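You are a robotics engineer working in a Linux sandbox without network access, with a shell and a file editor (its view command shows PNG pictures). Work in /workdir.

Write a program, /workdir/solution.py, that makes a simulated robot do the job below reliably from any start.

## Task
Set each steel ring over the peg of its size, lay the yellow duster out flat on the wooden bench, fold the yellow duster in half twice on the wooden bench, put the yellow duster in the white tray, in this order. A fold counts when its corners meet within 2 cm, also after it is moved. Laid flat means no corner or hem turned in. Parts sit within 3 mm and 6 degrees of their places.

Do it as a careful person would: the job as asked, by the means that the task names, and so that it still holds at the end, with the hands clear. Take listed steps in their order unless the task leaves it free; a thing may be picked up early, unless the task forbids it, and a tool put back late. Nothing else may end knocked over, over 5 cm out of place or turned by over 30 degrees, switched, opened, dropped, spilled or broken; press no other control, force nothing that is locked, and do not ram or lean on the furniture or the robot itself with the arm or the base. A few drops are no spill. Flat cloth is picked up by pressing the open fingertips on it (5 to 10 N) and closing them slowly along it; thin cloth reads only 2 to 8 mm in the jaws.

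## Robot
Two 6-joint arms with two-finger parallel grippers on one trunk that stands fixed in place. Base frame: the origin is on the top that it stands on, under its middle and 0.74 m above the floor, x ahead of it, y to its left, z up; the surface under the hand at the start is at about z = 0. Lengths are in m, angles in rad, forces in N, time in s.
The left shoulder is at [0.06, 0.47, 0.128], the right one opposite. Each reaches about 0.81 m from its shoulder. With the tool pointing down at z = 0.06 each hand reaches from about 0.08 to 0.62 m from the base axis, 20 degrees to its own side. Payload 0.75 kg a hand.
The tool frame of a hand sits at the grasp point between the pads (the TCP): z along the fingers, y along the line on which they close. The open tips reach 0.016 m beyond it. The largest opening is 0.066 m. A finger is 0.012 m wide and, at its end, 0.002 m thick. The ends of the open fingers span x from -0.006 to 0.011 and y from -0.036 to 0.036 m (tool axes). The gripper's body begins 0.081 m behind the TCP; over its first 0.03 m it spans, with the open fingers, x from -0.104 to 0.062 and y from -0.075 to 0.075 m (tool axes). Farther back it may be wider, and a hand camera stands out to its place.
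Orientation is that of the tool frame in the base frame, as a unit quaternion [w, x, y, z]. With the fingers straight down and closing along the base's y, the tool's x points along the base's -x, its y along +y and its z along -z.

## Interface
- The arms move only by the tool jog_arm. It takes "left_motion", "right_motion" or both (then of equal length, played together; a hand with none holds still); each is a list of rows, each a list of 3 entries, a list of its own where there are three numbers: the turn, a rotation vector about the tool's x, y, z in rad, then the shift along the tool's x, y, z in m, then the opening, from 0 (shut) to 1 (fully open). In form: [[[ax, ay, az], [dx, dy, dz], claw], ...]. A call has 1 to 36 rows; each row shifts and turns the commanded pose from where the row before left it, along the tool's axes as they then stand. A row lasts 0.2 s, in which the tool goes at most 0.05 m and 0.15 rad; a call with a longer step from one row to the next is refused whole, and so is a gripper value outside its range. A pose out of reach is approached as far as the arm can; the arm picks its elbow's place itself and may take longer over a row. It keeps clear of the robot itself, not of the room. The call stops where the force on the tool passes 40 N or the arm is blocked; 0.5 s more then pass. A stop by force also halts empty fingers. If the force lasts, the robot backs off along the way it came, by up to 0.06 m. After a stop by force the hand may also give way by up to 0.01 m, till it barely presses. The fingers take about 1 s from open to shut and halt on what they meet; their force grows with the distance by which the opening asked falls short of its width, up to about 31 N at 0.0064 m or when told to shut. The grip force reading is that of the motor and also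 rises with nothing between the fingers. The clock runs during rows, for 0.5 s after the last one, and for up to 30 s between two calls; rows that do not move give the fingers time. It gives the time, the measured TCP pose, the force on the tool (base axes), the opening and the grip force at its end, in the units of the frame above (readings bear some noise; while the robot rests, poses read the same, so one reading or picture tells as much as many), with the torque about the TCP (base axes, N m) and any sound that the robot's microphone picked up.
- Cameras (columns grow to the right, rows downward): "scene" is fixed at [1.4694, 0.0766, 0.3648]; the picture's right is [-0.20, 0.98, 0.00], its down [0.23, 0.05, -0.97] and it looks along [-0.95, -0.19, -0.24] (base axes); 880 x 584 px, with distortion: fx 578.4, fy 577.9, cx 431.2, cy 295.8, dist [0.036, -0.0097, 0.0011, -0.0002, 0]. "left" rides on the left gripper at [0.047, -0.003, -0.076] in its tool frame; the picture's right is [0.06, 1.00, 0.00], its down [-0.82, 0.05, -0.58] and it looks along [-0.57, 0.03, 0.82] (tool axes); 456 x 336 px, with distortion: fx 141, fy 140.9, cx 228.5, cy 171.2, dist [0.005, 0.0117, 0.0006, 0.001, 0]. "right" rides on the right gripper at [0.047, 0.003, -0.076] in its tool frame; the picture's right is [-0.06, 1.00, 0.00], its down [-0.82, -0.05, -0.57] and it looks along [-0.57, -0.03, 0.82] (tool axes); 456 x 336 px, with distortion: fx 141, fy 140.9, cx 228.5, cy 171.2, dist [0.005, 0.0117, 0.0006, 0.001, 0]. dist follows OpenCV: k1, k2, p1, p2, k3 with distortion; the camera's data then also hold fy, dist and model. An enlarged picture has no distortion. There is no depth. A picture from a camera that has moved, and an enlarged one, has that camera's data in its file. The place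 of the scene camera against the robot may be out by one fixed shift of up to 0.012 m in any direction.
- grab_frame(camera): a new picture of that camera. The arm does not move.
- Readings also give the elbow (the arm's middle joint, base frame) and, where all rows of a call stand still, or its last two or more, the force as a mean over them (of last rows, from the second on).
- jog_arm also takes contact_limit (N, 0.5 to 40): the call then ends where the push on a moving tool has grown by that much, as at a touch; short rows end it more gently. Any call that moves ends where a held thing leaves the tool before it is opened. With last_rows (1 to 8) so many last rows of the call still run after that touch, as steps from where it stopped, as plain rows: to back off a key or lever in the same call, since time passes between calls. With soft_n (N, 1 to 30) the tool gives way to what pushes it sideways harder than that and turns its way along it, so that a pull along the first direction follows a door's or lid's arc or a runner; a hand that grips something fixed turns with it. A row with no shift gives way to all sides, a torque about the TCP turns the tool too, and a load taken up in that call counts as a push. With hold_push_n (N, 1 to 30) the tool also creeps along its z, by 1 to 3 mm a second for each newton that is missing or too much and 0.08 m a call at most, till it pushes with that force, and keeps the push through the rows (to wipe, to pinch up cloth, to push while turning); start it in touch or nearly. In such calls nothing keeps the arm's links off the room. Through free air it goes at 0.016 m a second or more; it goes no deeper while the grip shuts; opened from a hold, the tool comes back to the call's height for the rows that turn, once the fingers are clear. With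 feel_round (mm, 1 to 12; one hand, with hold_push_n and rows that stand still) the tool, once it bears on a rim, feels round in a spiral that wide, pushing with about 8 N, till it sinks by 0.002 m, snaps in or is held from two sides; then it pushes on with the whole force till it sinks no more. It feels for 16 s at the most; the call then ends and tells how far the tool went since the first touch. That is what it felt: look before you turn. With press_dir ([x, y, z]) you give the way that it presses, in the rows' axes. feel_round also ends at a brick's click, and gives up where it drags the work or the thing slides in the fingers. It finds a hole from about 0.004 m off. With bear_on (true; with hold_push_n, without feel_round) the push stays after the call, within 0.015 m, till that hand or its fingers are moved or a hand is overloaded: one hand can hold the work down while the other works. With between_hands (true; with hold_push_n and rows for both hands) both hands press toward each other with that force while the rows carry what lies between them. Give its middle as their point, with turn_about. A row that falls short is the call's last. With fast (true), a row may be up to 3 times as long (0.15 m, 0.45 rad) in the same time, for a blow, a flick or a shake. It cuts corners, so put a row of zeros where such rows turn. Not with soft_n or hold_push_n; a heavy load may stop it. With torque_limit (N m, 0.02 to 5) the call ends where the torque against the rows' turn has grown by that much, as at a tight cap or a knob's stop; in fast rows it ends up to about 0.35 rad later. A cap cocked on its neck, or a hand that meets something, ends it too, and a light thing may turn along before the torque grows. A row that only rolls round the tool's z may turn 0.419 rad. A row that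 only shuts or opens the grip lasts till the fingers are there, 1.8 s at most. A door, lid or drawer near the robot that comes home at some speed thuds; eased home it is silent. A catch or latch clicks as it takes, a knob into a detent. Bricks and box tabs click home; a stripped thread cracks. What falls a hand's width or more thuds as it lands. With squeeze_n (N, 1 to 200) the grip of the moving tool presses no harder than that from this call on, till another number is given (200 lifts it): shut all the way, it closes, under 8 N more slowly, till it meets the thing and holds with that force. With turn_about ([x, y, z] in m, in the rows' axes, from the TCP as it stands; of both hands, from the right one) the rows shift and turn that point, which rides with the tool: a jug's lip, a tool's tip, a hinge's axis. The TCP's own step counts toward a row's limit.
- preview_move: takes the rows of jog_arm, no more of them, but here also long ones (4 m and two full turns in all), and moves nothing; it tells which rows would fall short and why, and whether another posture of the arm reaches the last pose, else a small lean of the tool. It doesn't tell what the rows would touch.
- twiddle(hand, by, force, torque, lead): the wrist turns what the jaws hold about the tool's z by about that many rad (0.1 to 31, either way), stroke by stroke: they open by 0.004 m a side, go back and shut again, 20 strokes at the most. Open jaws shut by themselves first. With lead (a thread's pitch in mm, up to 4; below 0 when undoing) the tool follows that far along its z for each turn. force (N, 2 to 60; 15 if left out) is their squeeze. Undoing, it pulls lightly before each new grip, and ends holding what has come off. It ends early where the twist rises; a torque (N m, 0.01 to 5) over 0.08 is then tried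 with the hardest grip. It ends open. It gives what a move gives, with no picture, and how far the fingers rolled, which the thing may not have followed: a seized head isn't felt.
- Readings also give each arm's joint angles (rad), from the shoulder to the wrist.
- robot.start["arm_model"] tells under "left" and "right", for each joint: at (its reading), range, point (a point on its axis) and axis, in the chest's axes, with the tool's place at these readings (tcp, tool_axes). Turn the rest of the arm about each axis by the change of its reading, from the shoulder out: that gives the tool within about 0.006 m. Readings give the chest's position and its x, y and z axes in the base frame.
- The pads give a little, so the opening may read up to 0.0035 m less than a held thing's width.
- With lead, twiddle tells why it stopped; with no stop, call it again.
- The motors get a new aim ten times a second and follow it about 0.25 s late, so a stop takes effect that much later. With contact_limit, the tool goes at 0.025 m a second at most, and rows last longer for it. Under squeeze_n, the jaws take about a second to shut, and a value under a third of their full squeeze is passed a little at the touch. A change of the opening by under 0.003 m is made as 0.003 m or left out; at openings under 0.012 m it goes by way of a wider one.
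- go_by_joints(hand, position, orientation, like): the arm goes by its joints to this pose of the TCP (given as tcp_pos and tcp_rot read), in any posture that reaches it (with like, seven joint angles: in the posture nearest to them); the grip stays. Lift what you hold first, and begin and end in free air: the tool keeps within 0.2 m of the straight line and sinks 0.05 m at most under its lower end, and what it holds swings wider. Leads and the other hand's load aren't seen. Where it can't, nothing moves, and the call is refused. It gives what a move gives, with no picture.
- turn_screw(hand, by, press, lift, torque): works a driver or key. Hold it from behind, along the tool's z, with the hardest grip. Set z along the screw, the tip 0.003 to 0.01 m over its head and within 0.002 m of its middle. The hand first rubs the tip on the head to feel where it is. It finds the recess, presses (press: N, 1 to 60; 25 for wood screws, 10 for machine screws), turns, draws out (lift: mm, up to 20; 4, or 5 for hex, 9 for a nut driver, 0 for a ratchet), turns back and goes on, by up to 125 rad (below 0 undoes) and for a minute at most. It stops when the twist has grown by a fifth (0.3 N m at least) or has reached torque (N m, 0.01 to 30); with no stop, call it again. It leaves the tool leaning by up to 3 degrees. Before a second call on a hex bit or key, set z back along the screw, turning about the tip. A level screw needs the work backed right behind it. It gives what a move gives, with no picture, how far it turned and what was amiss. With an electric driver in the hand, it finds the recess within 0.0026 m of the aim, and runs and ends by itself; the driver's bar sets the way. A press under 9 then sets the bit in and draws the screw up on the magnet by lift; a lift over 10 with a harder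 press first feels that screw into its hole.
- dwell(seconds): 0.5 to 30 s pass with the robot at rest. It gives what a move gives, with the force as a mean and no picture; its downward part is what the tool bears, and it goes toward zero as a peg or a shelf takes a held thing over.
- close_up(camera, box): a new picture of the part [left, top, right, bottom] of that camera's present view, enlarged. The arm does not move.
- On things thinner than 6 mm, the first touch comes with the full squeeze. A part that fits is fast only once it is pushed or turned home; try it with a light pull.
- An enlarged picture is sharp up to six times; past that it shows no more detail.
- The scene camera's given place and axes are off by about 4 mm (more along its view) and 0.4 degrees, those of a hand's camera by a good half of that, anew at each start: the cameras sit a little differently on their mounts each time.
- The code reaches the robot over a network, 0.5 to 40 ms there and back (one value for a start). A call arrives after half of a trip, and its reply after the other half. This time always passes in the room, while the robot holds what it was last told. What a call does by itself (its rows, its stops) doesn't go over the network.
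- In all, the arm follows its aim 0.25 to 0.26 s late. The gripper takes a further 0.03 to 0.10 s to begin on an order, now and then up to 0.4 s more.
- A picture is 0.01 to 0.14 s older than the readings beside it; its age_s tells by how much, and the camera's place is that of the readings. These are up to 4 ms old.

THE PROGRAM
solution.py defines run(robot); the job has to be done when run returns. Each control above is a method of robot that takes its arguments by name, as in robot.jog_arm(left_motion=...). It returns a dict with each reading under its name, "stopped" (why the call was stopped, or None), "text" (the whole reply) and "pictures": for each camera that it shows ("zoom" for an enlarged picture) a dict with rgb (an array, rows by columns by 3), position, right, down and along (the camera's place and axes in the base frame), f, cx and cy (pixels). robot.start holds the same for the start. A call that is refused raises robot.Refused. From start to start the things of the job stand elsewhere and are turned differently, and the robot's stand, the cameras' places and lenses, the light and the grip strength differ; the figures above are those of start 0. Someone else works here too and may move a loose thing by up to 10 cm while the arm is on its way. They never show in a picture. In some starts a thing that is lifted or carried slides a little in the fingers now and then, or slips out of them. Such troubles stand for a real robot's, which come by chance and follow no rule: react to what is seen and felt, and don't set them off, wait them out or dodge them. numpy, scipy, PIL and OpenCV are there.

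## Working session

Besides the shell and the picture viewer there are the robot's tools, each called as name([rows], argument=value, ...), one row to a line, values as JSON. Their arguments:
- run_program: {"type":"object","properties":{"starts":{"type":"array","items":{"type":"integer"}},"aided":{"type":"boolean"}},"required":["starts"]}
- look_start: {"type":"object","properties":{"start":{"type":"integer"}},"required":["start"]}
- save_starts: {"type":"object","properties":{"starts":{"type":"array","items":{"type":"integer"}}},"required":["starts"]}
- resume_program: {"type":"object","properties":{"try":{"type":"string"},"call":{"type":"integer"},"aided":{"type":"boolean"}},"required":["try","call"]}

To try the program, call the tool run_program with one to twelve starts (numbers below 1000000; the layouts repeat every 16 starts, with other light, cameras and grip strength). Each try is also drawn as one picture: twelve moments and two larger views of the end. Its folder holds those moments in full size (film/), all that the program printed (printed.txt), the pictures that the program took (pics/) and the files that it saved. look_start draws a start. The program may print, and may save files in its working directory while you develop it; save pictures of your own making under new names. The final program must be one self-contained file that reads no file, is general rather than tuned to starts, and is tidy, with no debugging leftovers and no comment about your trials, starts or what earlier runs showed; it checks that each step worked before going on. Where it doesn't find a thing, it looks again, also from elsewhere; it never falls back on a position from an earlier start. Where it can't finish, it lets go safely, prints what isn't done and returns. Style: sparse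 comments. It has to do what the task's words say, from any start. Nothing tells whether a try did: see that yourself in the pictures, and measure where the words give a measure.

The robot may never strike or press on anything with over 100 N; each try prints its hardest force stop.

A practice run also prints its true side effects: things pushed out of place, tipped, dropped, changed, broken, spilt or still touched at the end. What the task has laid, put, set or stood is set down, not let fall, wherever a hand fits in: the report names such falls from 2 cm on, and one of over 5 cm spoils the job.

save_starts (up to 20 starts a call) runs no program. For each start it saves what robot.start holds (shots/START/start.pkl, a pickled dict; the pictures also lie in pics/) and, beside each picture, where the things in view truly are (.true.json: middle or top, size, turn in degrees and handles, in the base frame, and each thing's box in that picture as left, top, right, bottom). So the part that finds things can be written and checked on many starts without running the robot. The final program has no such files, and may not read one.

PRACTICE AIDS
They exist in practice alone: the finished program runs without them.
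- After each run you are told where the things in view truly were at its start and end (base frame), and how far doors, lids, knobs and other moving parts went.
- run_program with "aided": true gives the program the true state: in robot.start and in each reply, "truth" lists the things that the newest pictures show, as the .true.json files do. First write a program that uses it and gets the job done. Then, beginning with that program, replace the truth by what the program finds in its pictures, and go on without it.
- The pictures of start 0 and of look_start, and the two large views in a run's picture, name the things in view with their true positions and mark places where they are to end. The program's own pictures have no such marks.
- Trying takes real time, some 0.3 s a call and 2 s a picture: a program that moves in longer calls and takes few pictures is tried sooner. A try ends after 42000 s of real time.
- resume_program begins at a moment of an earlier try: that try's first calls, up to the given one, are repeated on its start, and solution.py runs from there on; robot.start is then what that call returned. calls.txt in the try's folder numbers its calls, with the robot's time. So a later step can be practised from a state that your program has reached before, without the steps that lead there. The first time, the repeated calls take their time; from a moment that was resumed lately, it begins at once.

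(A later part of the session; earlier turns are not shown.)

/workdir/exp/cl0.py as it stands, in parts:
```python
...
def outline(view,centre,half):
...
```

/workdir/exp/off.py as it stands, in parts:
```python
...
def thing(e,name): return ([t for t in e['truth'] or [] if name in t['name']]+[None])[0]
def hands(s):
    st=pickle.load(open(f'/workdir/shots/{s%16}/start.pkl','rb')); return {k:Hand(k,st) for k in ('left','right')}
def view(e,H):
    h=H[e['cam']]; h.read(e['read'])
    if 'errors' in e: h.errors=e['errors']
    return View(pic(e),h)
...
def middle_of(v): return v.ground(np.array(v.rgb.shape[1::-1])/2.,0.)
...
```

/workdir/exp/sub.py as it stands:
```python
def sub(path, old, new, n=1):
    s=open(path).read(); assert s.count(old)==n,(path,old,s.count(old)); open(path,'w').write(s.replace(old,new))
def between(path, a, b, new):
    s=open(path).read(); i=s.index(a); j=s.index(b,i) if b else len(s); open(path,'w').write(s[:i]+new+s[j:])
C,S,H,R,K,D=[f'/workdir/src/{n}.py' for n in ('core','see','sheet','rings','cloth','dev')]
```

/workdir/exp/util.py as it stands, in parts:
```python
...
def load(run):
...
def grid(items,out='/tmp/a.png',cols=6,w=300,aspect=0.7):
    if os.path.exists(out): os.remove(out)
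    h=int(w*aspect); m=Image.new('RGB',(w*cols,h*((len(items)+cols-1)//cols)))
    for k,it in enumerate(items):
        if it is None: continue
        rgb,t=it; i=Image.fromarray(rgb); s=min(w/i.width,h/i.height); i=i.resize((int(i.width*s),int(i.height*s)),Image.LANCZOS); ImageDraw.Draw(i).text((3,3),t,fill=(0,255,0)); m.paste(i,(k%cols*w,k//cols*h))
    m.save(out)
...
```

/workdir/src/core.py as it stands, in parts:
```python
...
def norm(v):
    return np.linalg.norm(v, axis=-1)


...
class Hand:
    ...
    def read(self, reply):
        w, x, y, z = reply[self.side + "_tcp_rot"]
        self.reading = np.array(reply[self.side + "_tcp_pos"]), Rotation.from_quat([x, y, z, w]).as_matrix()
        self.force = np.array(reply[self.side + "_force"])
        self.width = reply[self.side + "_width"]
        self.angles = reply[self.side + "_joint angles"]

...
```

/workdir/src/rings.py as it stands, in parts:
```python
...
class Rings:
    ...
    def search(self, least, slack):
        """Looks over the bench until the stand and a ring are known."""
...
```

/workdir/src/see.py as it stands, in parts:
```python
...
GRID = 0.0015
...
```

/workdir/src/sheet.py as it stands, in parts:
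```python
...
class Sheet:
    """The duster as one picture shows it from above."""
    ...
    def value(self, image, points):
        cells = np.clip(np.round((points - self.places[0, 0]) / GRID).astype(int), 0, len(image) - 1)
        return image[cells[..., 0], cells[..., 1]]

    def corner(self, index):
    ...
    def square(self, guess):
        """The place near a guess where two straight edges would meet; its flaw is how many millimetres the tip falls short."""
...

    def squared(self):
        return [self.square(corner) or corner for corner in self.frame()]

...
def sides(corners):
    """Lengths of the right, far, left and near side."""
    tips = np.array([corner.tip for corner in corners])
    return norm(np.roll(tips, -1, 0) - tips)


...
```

View /tmp/a.png

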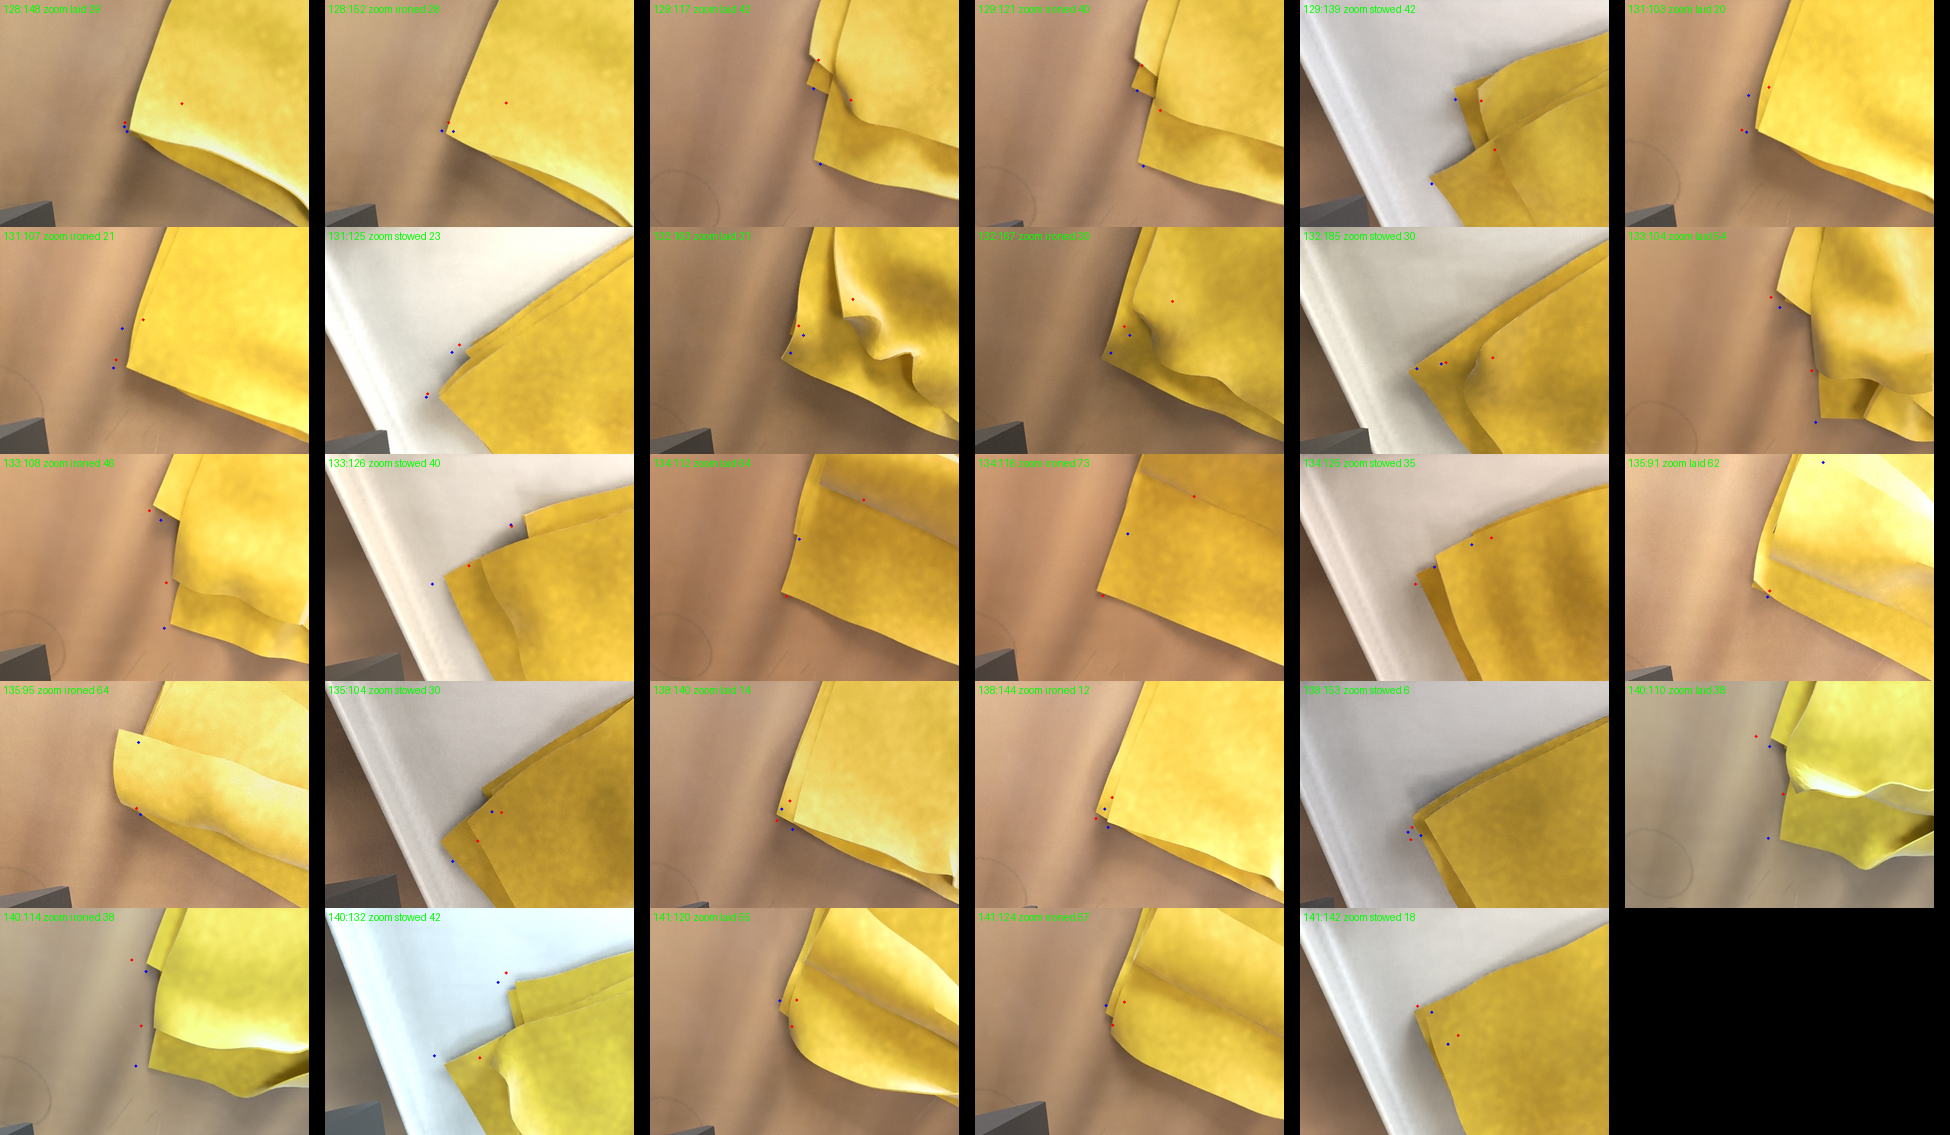

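```bash
cd /workdir; for s in 128 129 130 131 132 133 134 135 137 138 140 141; do echo "== $s"; grep -h '^MEASURE\|^TARGET\|^DOWN fold2\|^SHEET.*folds 2' runs/028_start$s/log.txt | sed 's/moved.*own/own/; s/ all .*//; s/ err .*//; s/moved .*//' | cut -c1-170; done
```

```text
== 128
MEASURE 0 blunt [11, 2, 6, 1] sides [292, 291, 290, 289] dents [1, 2, 1, 3] own [3, 0, 1, 2] z [1, 1, 1, 1]
MEASURE 0 blunt [11, 2, 7, 0] sides [292, 294, 290, 292] dents [2, 1, 1, 2] own [3, 0, 1, 2] z [1, 1, 1, 1]
MEASURE 0 blunt [0, 10, 1, 5] sides [294, 292, 295, 295] dents [1, 2, 1, 2] own [0, 3, 2, 1] z [3, 9, 1, 8]
MEASURE 1 blunt [0, 1, 2, 1] sides [147, 296, 145, 296] dents [1, 0, 0, 2] 
TARGET (array([-0. ,  6.1,  0. ]), 0) place [60.  -0.5  0. ] tips [ 0.2763 -0.047   0.    ] [0.28   0.2496 0.    ]
DOWN fold2 left [ 1.3  0.4 -0.3] [-6.4 11.1 -0.5] w 3.1
SHEET t=677 folds 2 sm 0 area 0.260 True box [152. 149.] sides [149. 146. 148. 146.] blunt [2, 2, 0, 2]
== 129
MEASURE 0 blunt [1, 5, 4, 10] sides [280, 291, 293, 283] dents [1, 2, 1, 3] own [0, 1, 2, 3] z [11, 1, 1, 9]
MEASURE 0 blunt [0, 4, 3, 8] sides [285, 291, 295, 285] dents [2, 1, 1, 1] own [0, 1, 2, 3] z [11, 1, 1, 9]
MEASURE 0 blunt [5, -1, 4, 1] sides [293, 289, 294, 294] dents [0, 1, 1, 1] own [1, 0, 3, 2] z [10, 5, 1, 1]
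MEASURE 1 blunt [5, 3, 1, 3] sides [147, 297, 146, 300] dents [1, 1, 1, 1] 
TARGET (array([-0.2, 13. ,  0. ]), 4) place [75.  -1.9  0. ] tips [ 0.271  -0.0483  0.    ] [0.2769 0.2532 0.    ]
DOWN fold2 left [ 2.4 -2.2  4.2] [0.  0.6 1.3] w 2.1
SHEET t=510 folds 2 sm 0 area 0.275 True box [152. 167.] sides [151. 151. 150. 164.] blunt [15, 7, 4, 1]
SHEET t=650 folds 2 sm 1 area 0.265 True box [159. 162.] sides [153. 150. 144. 160.] blunt [15, 9, 1, 3]
== 130
MEASURE 0 blunt [0, 26, 9, 10] sides [296, 272, 287, 292] dents [13, 7, 1, 2] own [0, 1, 2, 3] z [1, 1, 15, 15]
MEASURE 0 blunt [0, 29, 2, 10] sides [291, 275, 292, 293] dents [17, 11, 1, 1] own [0, 1, 2, 3] z [1, 1, 11, 16]
MEASURE 0 blunt [0, 28, 2, 8] sides [293, 279, 292, 293] dents [15, 11, 1, 2] own [0, 1, 2, 3] z [2, 1, 11, 14]
MEASURE 0 blunt [0, 26, 3, 8] sides [293, 277, 294, 294] dents [16, 10, 1, 0] own [0, 1, 2, 3] z [2, 1, 11, 15]
MEASURE 0 blunt [0, 26, 3, 3] sides [294, 277, 293, 292] dents [12, 5, 1, 1] own [0, 1, 2, 3] z [2, 1, 11, 10]
MEASURE 0 blunt [0, 24, 4, 4] sides [291, 275, 294, 293] dents [14, 5, 1, 1] own [0, 1, 2, 3] z [2, 1, 11, 10]
MEASURE 0 blunt [0, 25, 3, 2] sides [295, 277, 293, 294] dents [14, 7, 2, 2] own [0, 1, 2, 3] z [1, 1, 11, 7]
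MEASURE 0 blunt [0, 28, 3, 2] sides [292, 277, 294, 293] dents [16, 11, 1, 1] own [0, 1, 2, 3] z [1, 1, 11, 7]
MEASURE 0 blunt [-1, 26, 3, 5] sides [293, 278, 294, 292] dents [13, 8, 1, 1] own [0, 1, 2, 3] z [2, 1, 11, 8]
MEASURE 0 blunt [0, 26, 4, 6] sides [291, 275, 294, 294] dents [17, 11, 1, 1] own [0, 1, 2, 3] z [2, 1, 11, 8]
== 131
MEASURE 0 blunt [-1, 2, 2, 6] sides [294, 290, 290, 295] dents [3, 1, 0, 1] own [2, 3, 0, 1] z [1, 7, 1, 2]
MEASURE 1 blunt [0, 2, 3, 4] sides [146, 297, 146, 297] dents [1, 1, 1, 1] 
TARGET (array([-0.8,  4.9,  0. ]), 0) place [74.9  4.5  0. ] tips [ 0.282  -0.0551  0.    ] [0.2711 0.2406 0.    ]
DOWN fold2 left [-1.4  2.7 -3.8] [-3.8  9.   1. ] w 3.0
SHEET t=451 folds 2 sm 0 area 0.267 True box [151. 156.] sides [147. 152. 146. 153.] blunt [3, 3, 1, 3]
SHEET t=610 folds 2 sm 1 area 0.239 True box [145. 150.] sides [139. 144. 139. 143.] blunt [2, 3, -2, 3]
== 132
MEASURE 0 blunt [-7, 14, 0, 2] sides [288, 289, 294, 280] dents [7, 2, 1, 2] own [0, 1, 2, 3] z [5, 1, 1, 1]
MEASURE 0 blunt [-6, 11, 1, 1] sides [288, 291, 295, 281] dents [6, 2, 2, 0] own [0, 1, 2, 3] z [5, 1, 1, 1]
MEASURE 0 blunt [2, 3, 11, 1] sides [292, 294, 288, 293] dents [1, 1, 1, 1] own [3, 0, 1, 2] z [1, 6, 1, 4]
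MEASURE 0 blunt [2, 3, 11, 1] sides [291, 293, 289, 293] dents [0, 1, 1, 1] own [3, 0, 1, 2] z [1, 6, 1, 4]
MEASURE 0 blunt [-1, 3, 3, 12] sides [294, 294, 291, 295] dents [1, 1, 1, 1] own [0, 3, 2, 1] z [7, 6, 6, 16]
MEASURE 0 blunt [0, 3, 3, 12] sides [295, 295, 292, 295] dents [1, 1, 1, 1] own [0, 3, 2, 1] z [7, 6, 6, 17]
MEASURE 0 blunt [3, 1, 10, 5] sides [294, 293, 292, 295] dents [2, 1, 1, 1] own [3, 0, 1, 2] z [2, 1, 1, 5]
MEASURE 1 blunt [4, 4, 0, 5] sides [147, 297, 144, 296] dents [1, 1, 0, 0] 
TARGET (array([-2. ,  8.9,  0. ]), 3) place [60.   0.5  0. ] tips [ 0.2778 -0.0479  0.    ] [0.2749 0.2488 0.    ]
DOWN fold2 left [ 1.1 -1.5 -0.9] [-5.7 11.5 -2.2] w 2.3
SHEET t=667 folds 2 sm 0 area 0.262 True box [152. 152.] sides [149. 147. 147. 150.] blunt [6, 5, 0, 2]
== 133
MEASURE 0 blunt [4, 0, 16, 0] sides [296, 288, 292, 294] dents [2, 1, 5, 1] own [3, 2, 1, 0] z [8, 1, 1, 1]
MEASURE 0 blunt [3, 1, 3, 0] sides [295, 291, 294, 293] dents [1, 1, 1, 1] own [3, 2, 1, 0] z [8, 1, 1, 1]
MEASURE 1 blunt [4, 1, 1, 3] sides [147, 295, 147, 294] dents [1, 1, 1, 1] 
TARGET (array([ 3., 11.,  0.]), 1) place [75.  -0.3  0. ] tips [ 0.2709 -0.0456  0.    ] [0.2736 0.2469 0.    ]
DOWN fold2 left [ 1.7 -2.2  3.9] [-2.3  2.9  2.1] w 2.9
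SHEET t=451 folds 2 sm 0 area 0.265 True box [151. 162.] sides [148. 154. 149. 158.] blunt [22, 12, 2, 1]
SHEET t=584 folds 2 sm 1 area 0.266 True box [148. 161.] sides [145. 151. 145. 154.] blunt [-1, 6, 0, 2]
== 134
MEASURE 0 blunt [-1, 8, 9, 1] sides [293, 286, 293, 290] dents [2, 0, 1, 1] own [2, 3, 0, 1] z [1, 10, 12, 1]
MEASURE 0 blunt [0, 4, 3, 2] sides [289, 290, 294, 291] dents [1, 2, 2, 1] own [2, 3, 0, 1] z [1, 1, 6, 1]
MEASURE 1 blunt [1, 1, 3, 5] sides [145, 296, 146, 298] dents [1, 1, 1, 0] 
TARGET (array([0.3, 7.8, 0. ]), 2) place [60. -0.  0.] tips [ 0.275  -0.0464  0.    ] [0.2759 0.2526 0.    ]
DOWN fold2 left [-0.7  0.3  0.3] [ 1.3 -1.8  2.1] w 2.4
SHEET t=491 folds 2 sm 0 area 0.263 True box [152. 158.] sides [148. 156. 148. 157.] blunt [5, 17, 3, 3]
SHEET t=592 folds 2 sm 1 area 0.274 True box [157. 160.] sides [152. 155. 147. 152.] blunt [-2, 7, -3, 5]
== 135
MEASURE 0 blunt [5, 0, 5, -1] sides [292, 291, 291, 294] dents [1, 1, 2, 1] own [1, 2, 3, 0] z [8, 3, 1, 1]
MEASURE 1 blunt [2, 3, 2, 0] sides [146, 295, 146, 294] dents [0, 0, 0, 1] 
TARGET (array([-4.3,  5. ,  0. ]), 3) place [75.  -0.3  0. ] tips [ 0.2787 -0.0473  0.    ] [0.276  0.2451 0.    ]
DOWN fold2 left [1.3 0.5 1.8] [ 3.5 -7.   0.9] w 2.9
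SHEET t=362 folds 2 sm 0 area 0.228 True box [152. 132.] sides [148. 129. 148. 128.] blunt [3, 0, 1, 1]
SHEET t=478 folds 2 sm 1 area 0.251 True box [150. 154.] sides [143. 148. 142. 145.] blunt [-2, 7, -3, 3]
== 137
MEASURE 0 blunt [1, 30, 4, 12] sides [293, 293, 291, 291] dents [9, 9, 1, 2] own [0, 3, 2, 1] z [1, 11, 1, 9]
MEASURE 0 blunt [0, 13, 4, 5] sides [292, 294, 292, 292] dents [1, 1, 1, 2] own [0, 3, 2, 1] z [1, 1, 1, 7]
MEASURE 0 blunt [9, 1, 4, 0] sides [293, 292, 294, 292] dents [1, 1, 1, 2] own [3, 0, 1, 2] z [16, 2, 1, 1]
MEASURE 0 blunt [8, 1, 4, 0] sides [294, 293, 293, 293] dents [1, 3, 1, 1] own [3, 0, 1, 2] z [15, 2, 1, 1]
MEASURE 0 blunt [0, 5, 1, 4] sides [294, 293, 293, 293] dents [2, 1, 0, 2] own [0, 3, 2, 1] z [1, 1, 1, 7]
MEASURE 1 blunt [0, 3, 3, 3] sides [146, 296, 146, 296] dents [2, 0, 1, 1] 
== 138
MEASURE 0 blunt [0, 14, 5, 3] sides [289, 291, 294, 289] dents [3, 1, 1, 1] own [0, 1, 2, 3] z [11, 1, 1, 1]
MEASURE 0 blunt [-1, 11, 5, 3] sides [288, 295, 295, 289] dents [2, 1, 1, 1] own [0, 1, 2, 3] z [11, 1, 1, 1]
MEASURE 0 blunt [11, 0, 5, 1] sides [293, 292, 293, 294] dents [1, 1, 1, 1] own [1, 0, 3, 2] z [17, 1, 1, 1]
MEASURE 0 blunt [11, 0, 3, 1] sides [293, 292, 294, 294] dents [1, 2, 1, 1] own [1, 0, 3, 2] z [17, 1, 1, 1]
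MEASURE 0 blunt [0, 2, 1, 4] sides [296, 293, 294, 293] dents [2, 1, 1, 1] own [0, 1, 2, 3] z [1, 1, 1, 8]
MEASURE 1 blunt [3, 2, 4, 4] sides [146, 297, 147, 298] dents [1, 0, 1, 1] 
TARGET (array([-0.2,  6.7,  0. ]), -2) place [75.  -0.6  0. ] tips [ 0.2763 -0.0492  0.    ] [0.2778 0.2486 0.    ]
DOWN fold2 left [ 0.4 -1.2  1.9] [-5.   9.7  1.2] w 2.8
SHEET t=573 folds 2 sm 0 area 0.259 True box [152. 151.] sides [148. 146. 147. 147.] blunt [2, 3, -1, 3]
SHEET t=632 folds 2 sm 1 area 0.239 True box [147. 151.] sides [142. 139. 136. 146.] blunt [0, 3, -7, 1]
== 140
MEASURE 0 blunt [1, 2, 3, -1] sides [293, 290, 288, 293] dents [3, 1, 1, 1] own [3, 0, 1, 2] z [1, 1, 1, 1]
MEASURE 1 blunt [1, 3, 3, 4] sides [147, 295, 147, 294] dents [0, 1, 1, 1] 
TARGET (array([-0.5,  8.8,  0. ]), 1) place [60.   2.8  0. ] tips [ 0.2792 -0.0489  0.    ] [0.2749 0.2443 0.    ]
DOWN fold2 left [-0.9 -1.  -0.4] [ 1.  -2.7  3.6] w 2.4
SHEET t=476 folds 2 sm 0 area 0.248 True box [149. 163.] sides [148. 131. 145. 157.] blunt [10, -2, 1, 1]
SHEET t=629 folds 2 sm 1 area 0.257 True box [150. 161.] sides [146. 145. 145. 149.] blunt [2, 4, -2, 2]
== 141
MEASURE 0 blunt [0, 3, 1, 10] sides [291, 290, 287, 289] dents [2, 0, 2, 3] own [0, 1, 2, 3] z [1, 2, 1, 12]
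MEASURE 0 blunt [0, 2, 1, 7] sides [291, 290, 290, 289] dents [2, 1, 2, 3] own [0, 1, 2, 3] z [1, 2, 1, 8]
MEASURE 1 blunt [1, 2, 2, 2] sides [145, 295, 145, 296] dents [0, 1, 0, 1] 
TARGET (array([-0.1,  8.3,  0. ]), 2) place [75.  -0.9  0. ] tips [ 0.2762 -0.0474  0.    ] [0.2808 0.2503 0.    ]
DOWN fold2 left [ 0.9 -0.   0.8] [ 0.  -1.1  3. ] w 4.6
SHEET t=472 folds 2 sm 0 area 0.243 True box [151. 148.] sides [147. 135. 146. 145.] blunt [9, 1, 1, 1]
SHEET t=602 folds 2 sm 1 area 0.273 True box [160. 163.] sides [155. 157. 149. 149.] blunt [0, 12, 0, 5]
```

```bash
cd /workdir; grep -h 'PINCH fold[12] left' runs/028_start1{28,29,31,32,33,34,35,37,38,40,41}/log.txt | awk '{printf "%s %s; ", $2, $(NF-1)} /fold2/{print ""}'; cat > exp/pk2.py <<'E'
import sys,glob,re
exec(open('/workdir/exp/off.py').read())
items=[]
for r in sorted(glob.glob('/workdir/runs/%s_start*'%sys.argv[1])):
    st=int(r.split('start')[-1]); H=hands(st); L=load(r)
    for i,e in enumerate(L):
        if re.search(sys.argv[2],e['tag']):
            p=L[i-1]; T=thing(p,'yellow duster'); c=np.array(T['own_corners']); s=norm(c[:,None]-c).max()
            v=view(p,H); cen=middle_of(view(e,H))
            sh=Sheet(v,cen,0.1,0.005)
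            im=np.clip(sh.rough/0.05*255,0,255).astype(np.uint8); im=np.dstack([im,im,np.maximum(im,sh.cloth*60)])
            items.append((cv2.resize(im[::-1,::-1],None,fx=2,fy=2,interpolation=cv2.INTER_NEAREST),f"{st} {e['tag'][5:]} {s*1000:.0f}"))
grid(items,cols=int(sys.argv[3]),w=int(sys.argv[4]),aspect=1)
E
python3 exp/pk2.py 028 'zoom (laid|ironed|stowed)$' 8 240
```

```text
fold1 1.7; fold2 3.1; 
fold1 2.3; fold2 2.1; 
fold1 2.3; fold2 3.0; 
fold1 2.0; fold2 2.3; 
fold1 2.1; fold2 2.9; 
fold1 1.9; fold2 2.4; 
fold1 1.7; fold2 2.9; 
fold1 1.9; fold2 3.1; 
fold1 1.8; fold2 2.8; 
fold1 2.0; fold2 2.4; 
fold1 2.1; fold2 4.6; 
```

View /tmp/a.png

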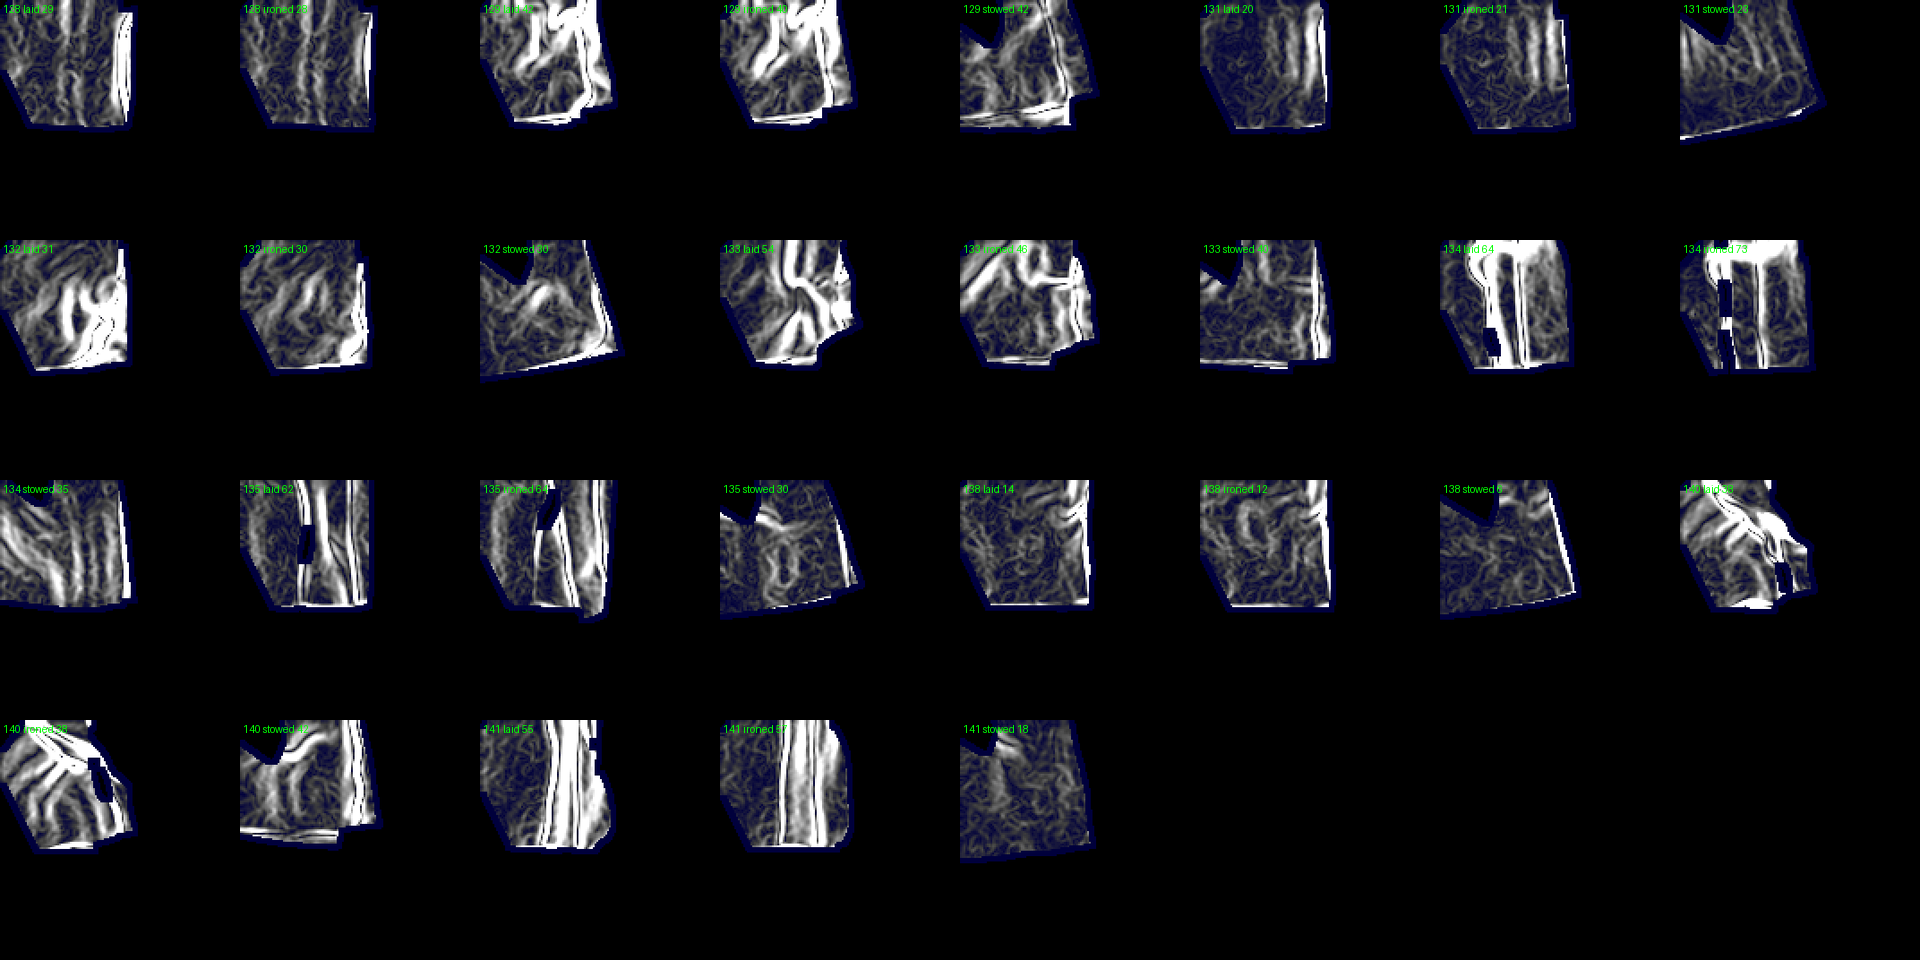

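```bash
cd /workdir; python3 - <<'E'
exec(open('/workdir/exp/sub.py').read())
sub(H,'''    def squared(self):
''','''    def stagger(self, corner):
        """How far the layers' edges lie apart along either side of a corner, by steps in the outline and by edges inside it."""
        shown, spans = self.outline[self.value(self.hidden, self.outline) == 0], []
        rough, steps = cv2.dilate(self.rough, np.ones((3, 3))), np.arange(0.0, 0.075, GRID)
        for along, aside in (corner.edges, corner.edges[::-1]):
            runs, depths = (shown - corner.tip) @ along, (shown - corner.tip) @ aside
            rim = depths[(runs > 0.008) & (runs < 0.055) & (depths < np.maximum(runs, 0.03))]
            lines = self.value(rough, corner.tip + steps[:, None, None] * aside + steps[10:27, None] * along)
            inner = max(steps[np.percentile(lines, 30, axis=1) > 0.045] - 0.004, default=0.0)
            spans.append(max(inner, rim.max(initial=0.0)) - rim.min(initial=0.0))
        return np.array(spans)

    def squared(self):
''')
E
cat > exp/pk3.py <<'E'
import sys,glob,re
exec(open('/workdir/exp/off.py').read())
for r in sorted(glob.glob('/workdir/runs/%s_start*'%sys.argv[1])):
    st=int(r.split('start')[-1]); H=hands(st); L=load(r); guess=None
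    for i,e in enumerate(L):
        if e['tag']=='over2':
            v=view(e,H); 
            try: o=Sheet(v,middle_of(v),0.3,0.006); guess=o.squared()[0]; box=(sides(o.squared())*1000).round()
            except Trouble: pass
        if re.search(sys.argv[2],e['tag']):
            p=L[i-1]; T=thing(p,'yellow duster'); c=np.array(T['own_corners']); s=norm(c[:,None]-c).max()
            v=view(p,H); cen=middle_of(view(e,H)); g=guess
            if 'stowed' in e['tag']:
                for f in L[i:]:
                    if f['tag']=='over2': w=view(f,H); g=Sheet(w,middle_of(w),0.3,0.009).squared()[0]; break
                else: continue
            sh=Sheet(v,cen,0.1,0.005+0.003*('stowed' in e['tag'])); k=sh.square(g)
            print(st,e['tag'][5:].ljust(8),'spread',round(s*1000),*([None] if k is None else ['blunt',round(k.flaw),'stagger',(sh.stagger(k)*1000).round(),'sides',box,'tips',((c-k.tip)@k.edges.T*1000).round().astype(int).tolist()]))
E
python3 exp/pk3.py 028 'zoom (laid|ironed|stowed|ironed2)$'
```

```text
128 laid     spread 29 blunt 5 stagger [13.  3.] sides [149. 146. 147. 146.] tips [[3, 1], [1, 4], [2, 7], [19, 20]]
128 ironed   spread 28 blunt 0 stagger [3. 2.] sides [149. 146. 147. 146.] tips [[3, 0], [0, 2], [-1, 0], [17, 20]]
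128 ironed2  spread 27 blunt 0 stagger [2. 5.] sides [149. 146. 147. 146.] tips [[0, 0], [-2, 3], [-4, 2], [14, 21]]
129 laid     spread 42 blunt 12 stagger [25. 70.] sides [151. 151. 149. 164.] tips [[9, 20], [6, 31], [24, -5], [24, 24]]
129 ironed   spread 40 blunt 12 stagger [25. 70.] sides [151. 151. 149. 164.] tips [[9, 19], [6, 29], [24, -7], [20, 17]]
129 ironed2  spread 30 blunt 7 stagger [13. 10.] sides [151. 151. 149. 164.] tips [[11, 13], [7, 22], [14, -6], [11, 9]]
129 stowed   spread 42 blunt 14 stagger [26. 25.] sides [151. 151. 149. 164.] tips [[2, 18], [5, 28], [28, -6], [24, 25]]
129 ironed2  spread 40 None
131 laid     spread 20 blunt 5 stagger [2. 3.] sides [147. 152. 145. 153.] tips [[1, 2], [-1, 0], [-3, 12], [3, 18]]
131 ironed   spread 21 blunt 2 stagger [2. 2.] sides [147. 152. 145. 153.] tips [[0, -4], [0, -1], [-2, 10], [4, 16]]
131 ironed2  spread 23 blunt -2 stagger [8. 1.] sides [147. 152. 145. 153.] tips [[0, -8], [-1, -7], [-3, 8], [2, 14]]
131 stowed   spread 23 blunt 3 stagger [6. 5.] sides [147. 152. 145. 153.] tips [[7, -9], [6, -8], [-1, 8], [-1, 11]]
131 ironed2  spread 23 None
132 laid     spread 31 blunt 6 stagger [38. 56.] sides [149. 148. 147. 150.] tips [[9, 15], [21, 34], [6, 8], [6, 17]]
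132 ironed   spread 30 blunt 4 stagger [14.  4.] sides [149. 148. 147. 150.] tips [[9, 14], [18, 31], [4, 5], [6, 16]]
132 ironed2  spread 28 blunt -3 stagger [11.  3.] sides [149. 148. 147. 150.] tips [[16, 6], [9, 25], [4, -3], [13, 10]]
133 laid     spread 54 blunt 21 stagger [61. 54.] sides [149. 154. 149. 158.] tips [[38, -13], [26, 7], [5, 22], [1, 25]]
133 ironed   spread 46 blunt 15 stagger [33. 70.] sides [149. 154. 149. 158.] tips [[24, -9], [16, 8], [4, 28], [-1, 30]]
133 ironed2  spread 37 blunt 7 stagger [24.  9.] sides [149. 154. 149. 158.] tips [[13, -10], [9, 2], [6, 24], [1, 25]]
133 stowed   spread 40 blunt 5 stagger [16.  8.] sides [149. 154. 149. 158.] tips [[11, -10], [8, 7], [0, 27], [0, 28]]
133 ironed2  spread 30 None
134 laid     spread 64 blunt 4 stagger [59.  5.] sides [148. 155. 148. 157.] tips [[9, 60], [9, -4], [6, 19], [23, 42]]
134 ironed   spread 73 blunt 1 stagger [64.  2.] sides [148. 155. 148. 157.] tips [[4, 68], [6, -5], [6, 21], [23, 43]]
134 stowed   spread 35 blunt 4 stagger [63.  3.] sides [148. 155. 148. 157.] tips [[6, 5], [9, -6], [4, 20], [4, 28]]
134 ironed2  spread 25 None
135 laid     spread 62 blunt 4 stagger [59.  2.] sides [146. 128. 146. 129.] tips [[11, 51], [10, 4], [10, -1], [14, 60]]
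135 ironed   spread 64 blunt 2 stagger [38. 39.] sides [146. 128. 146. 129.] tips [[-1, 28], [6, 5], [8, 2], [16, 65]]
135 stowed   spread 30 blunt 4 stagger [10.  8.] sides [146. 128. 146. 129.] tips [[20, -7], [12, 21], [10, 18], [17, 8]]
135 ironed2  spread 17 None
138 laid     spread 14 blunt 2 stagger [3. 2.] sides [147. 145. 147. 147.] tips [[4, 2], [6, 6], [11, -1], [4, -3]]
138 ironed   spread 12 blunt 1 stagger [3. 2.] sides [147. 145. 147. 147.] tips [[5, 1], [5, 6], [9, -4], [3, -4]]
138 stowed   spread 6 blunt 1 stagger [4. 2.] sides [147. 145. 147. 147.] tips [[7, -6], [7, -4], [10, -2], [10, -7]]
140 laid     spread 38 blunt 9 stagger [27. 71.] sides [149. 130. 145. 157.] tips [[0, 26], [11, 15], [11, -7], [-6, 27]]
140 ironed   spread 38 blunt 8 stagger [27. 12.] sides [149. 130. 145. 157.] tips [[1, 26], [6, 8], [10, -8], [-5, 27]]
140 ironed2  spread 39 blunt 7 stagger [21. 13.] sides [149. 130. 145. 157.] tips [[3, 23], [15, 5], [9, -9], [-4, 27]]
140 stowed   spread 42 blunt 9 stagger [32. 16.] sides [149. 130. 145. 157.] tips [[-5, 26], [18, 10], [12, -8], [-7, 30]]
140 ironed2  spread 32 None
141 laid     spread 55 blunt 9 stagger [55. 70.] sides [146. 135. 145. 146.] tips [[0, 13], [5, 17], [4, 61], [8, 7]]
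141 ironed   spread 57 blunt 7 stagger [58. 70.] sides [146. 135. 145. 146.] tips [[0, 11], [6, 15], [4, 62], [6, 5]]
141 ironed2  spread 18 blunt 0 stagger [3. 4.] sides [146. 135. 145. 146.] tips [[9, 8], [11, 14], [3, 6], [-5, 5]]
141 stowed   spread 18 blunt 2 stagger [2. 2.] sides [146. 135. 145. 146.] tips [[16, 6], [14, 11], [4, 5], [0, 1]]
141 ironed2  spread 25 None
```

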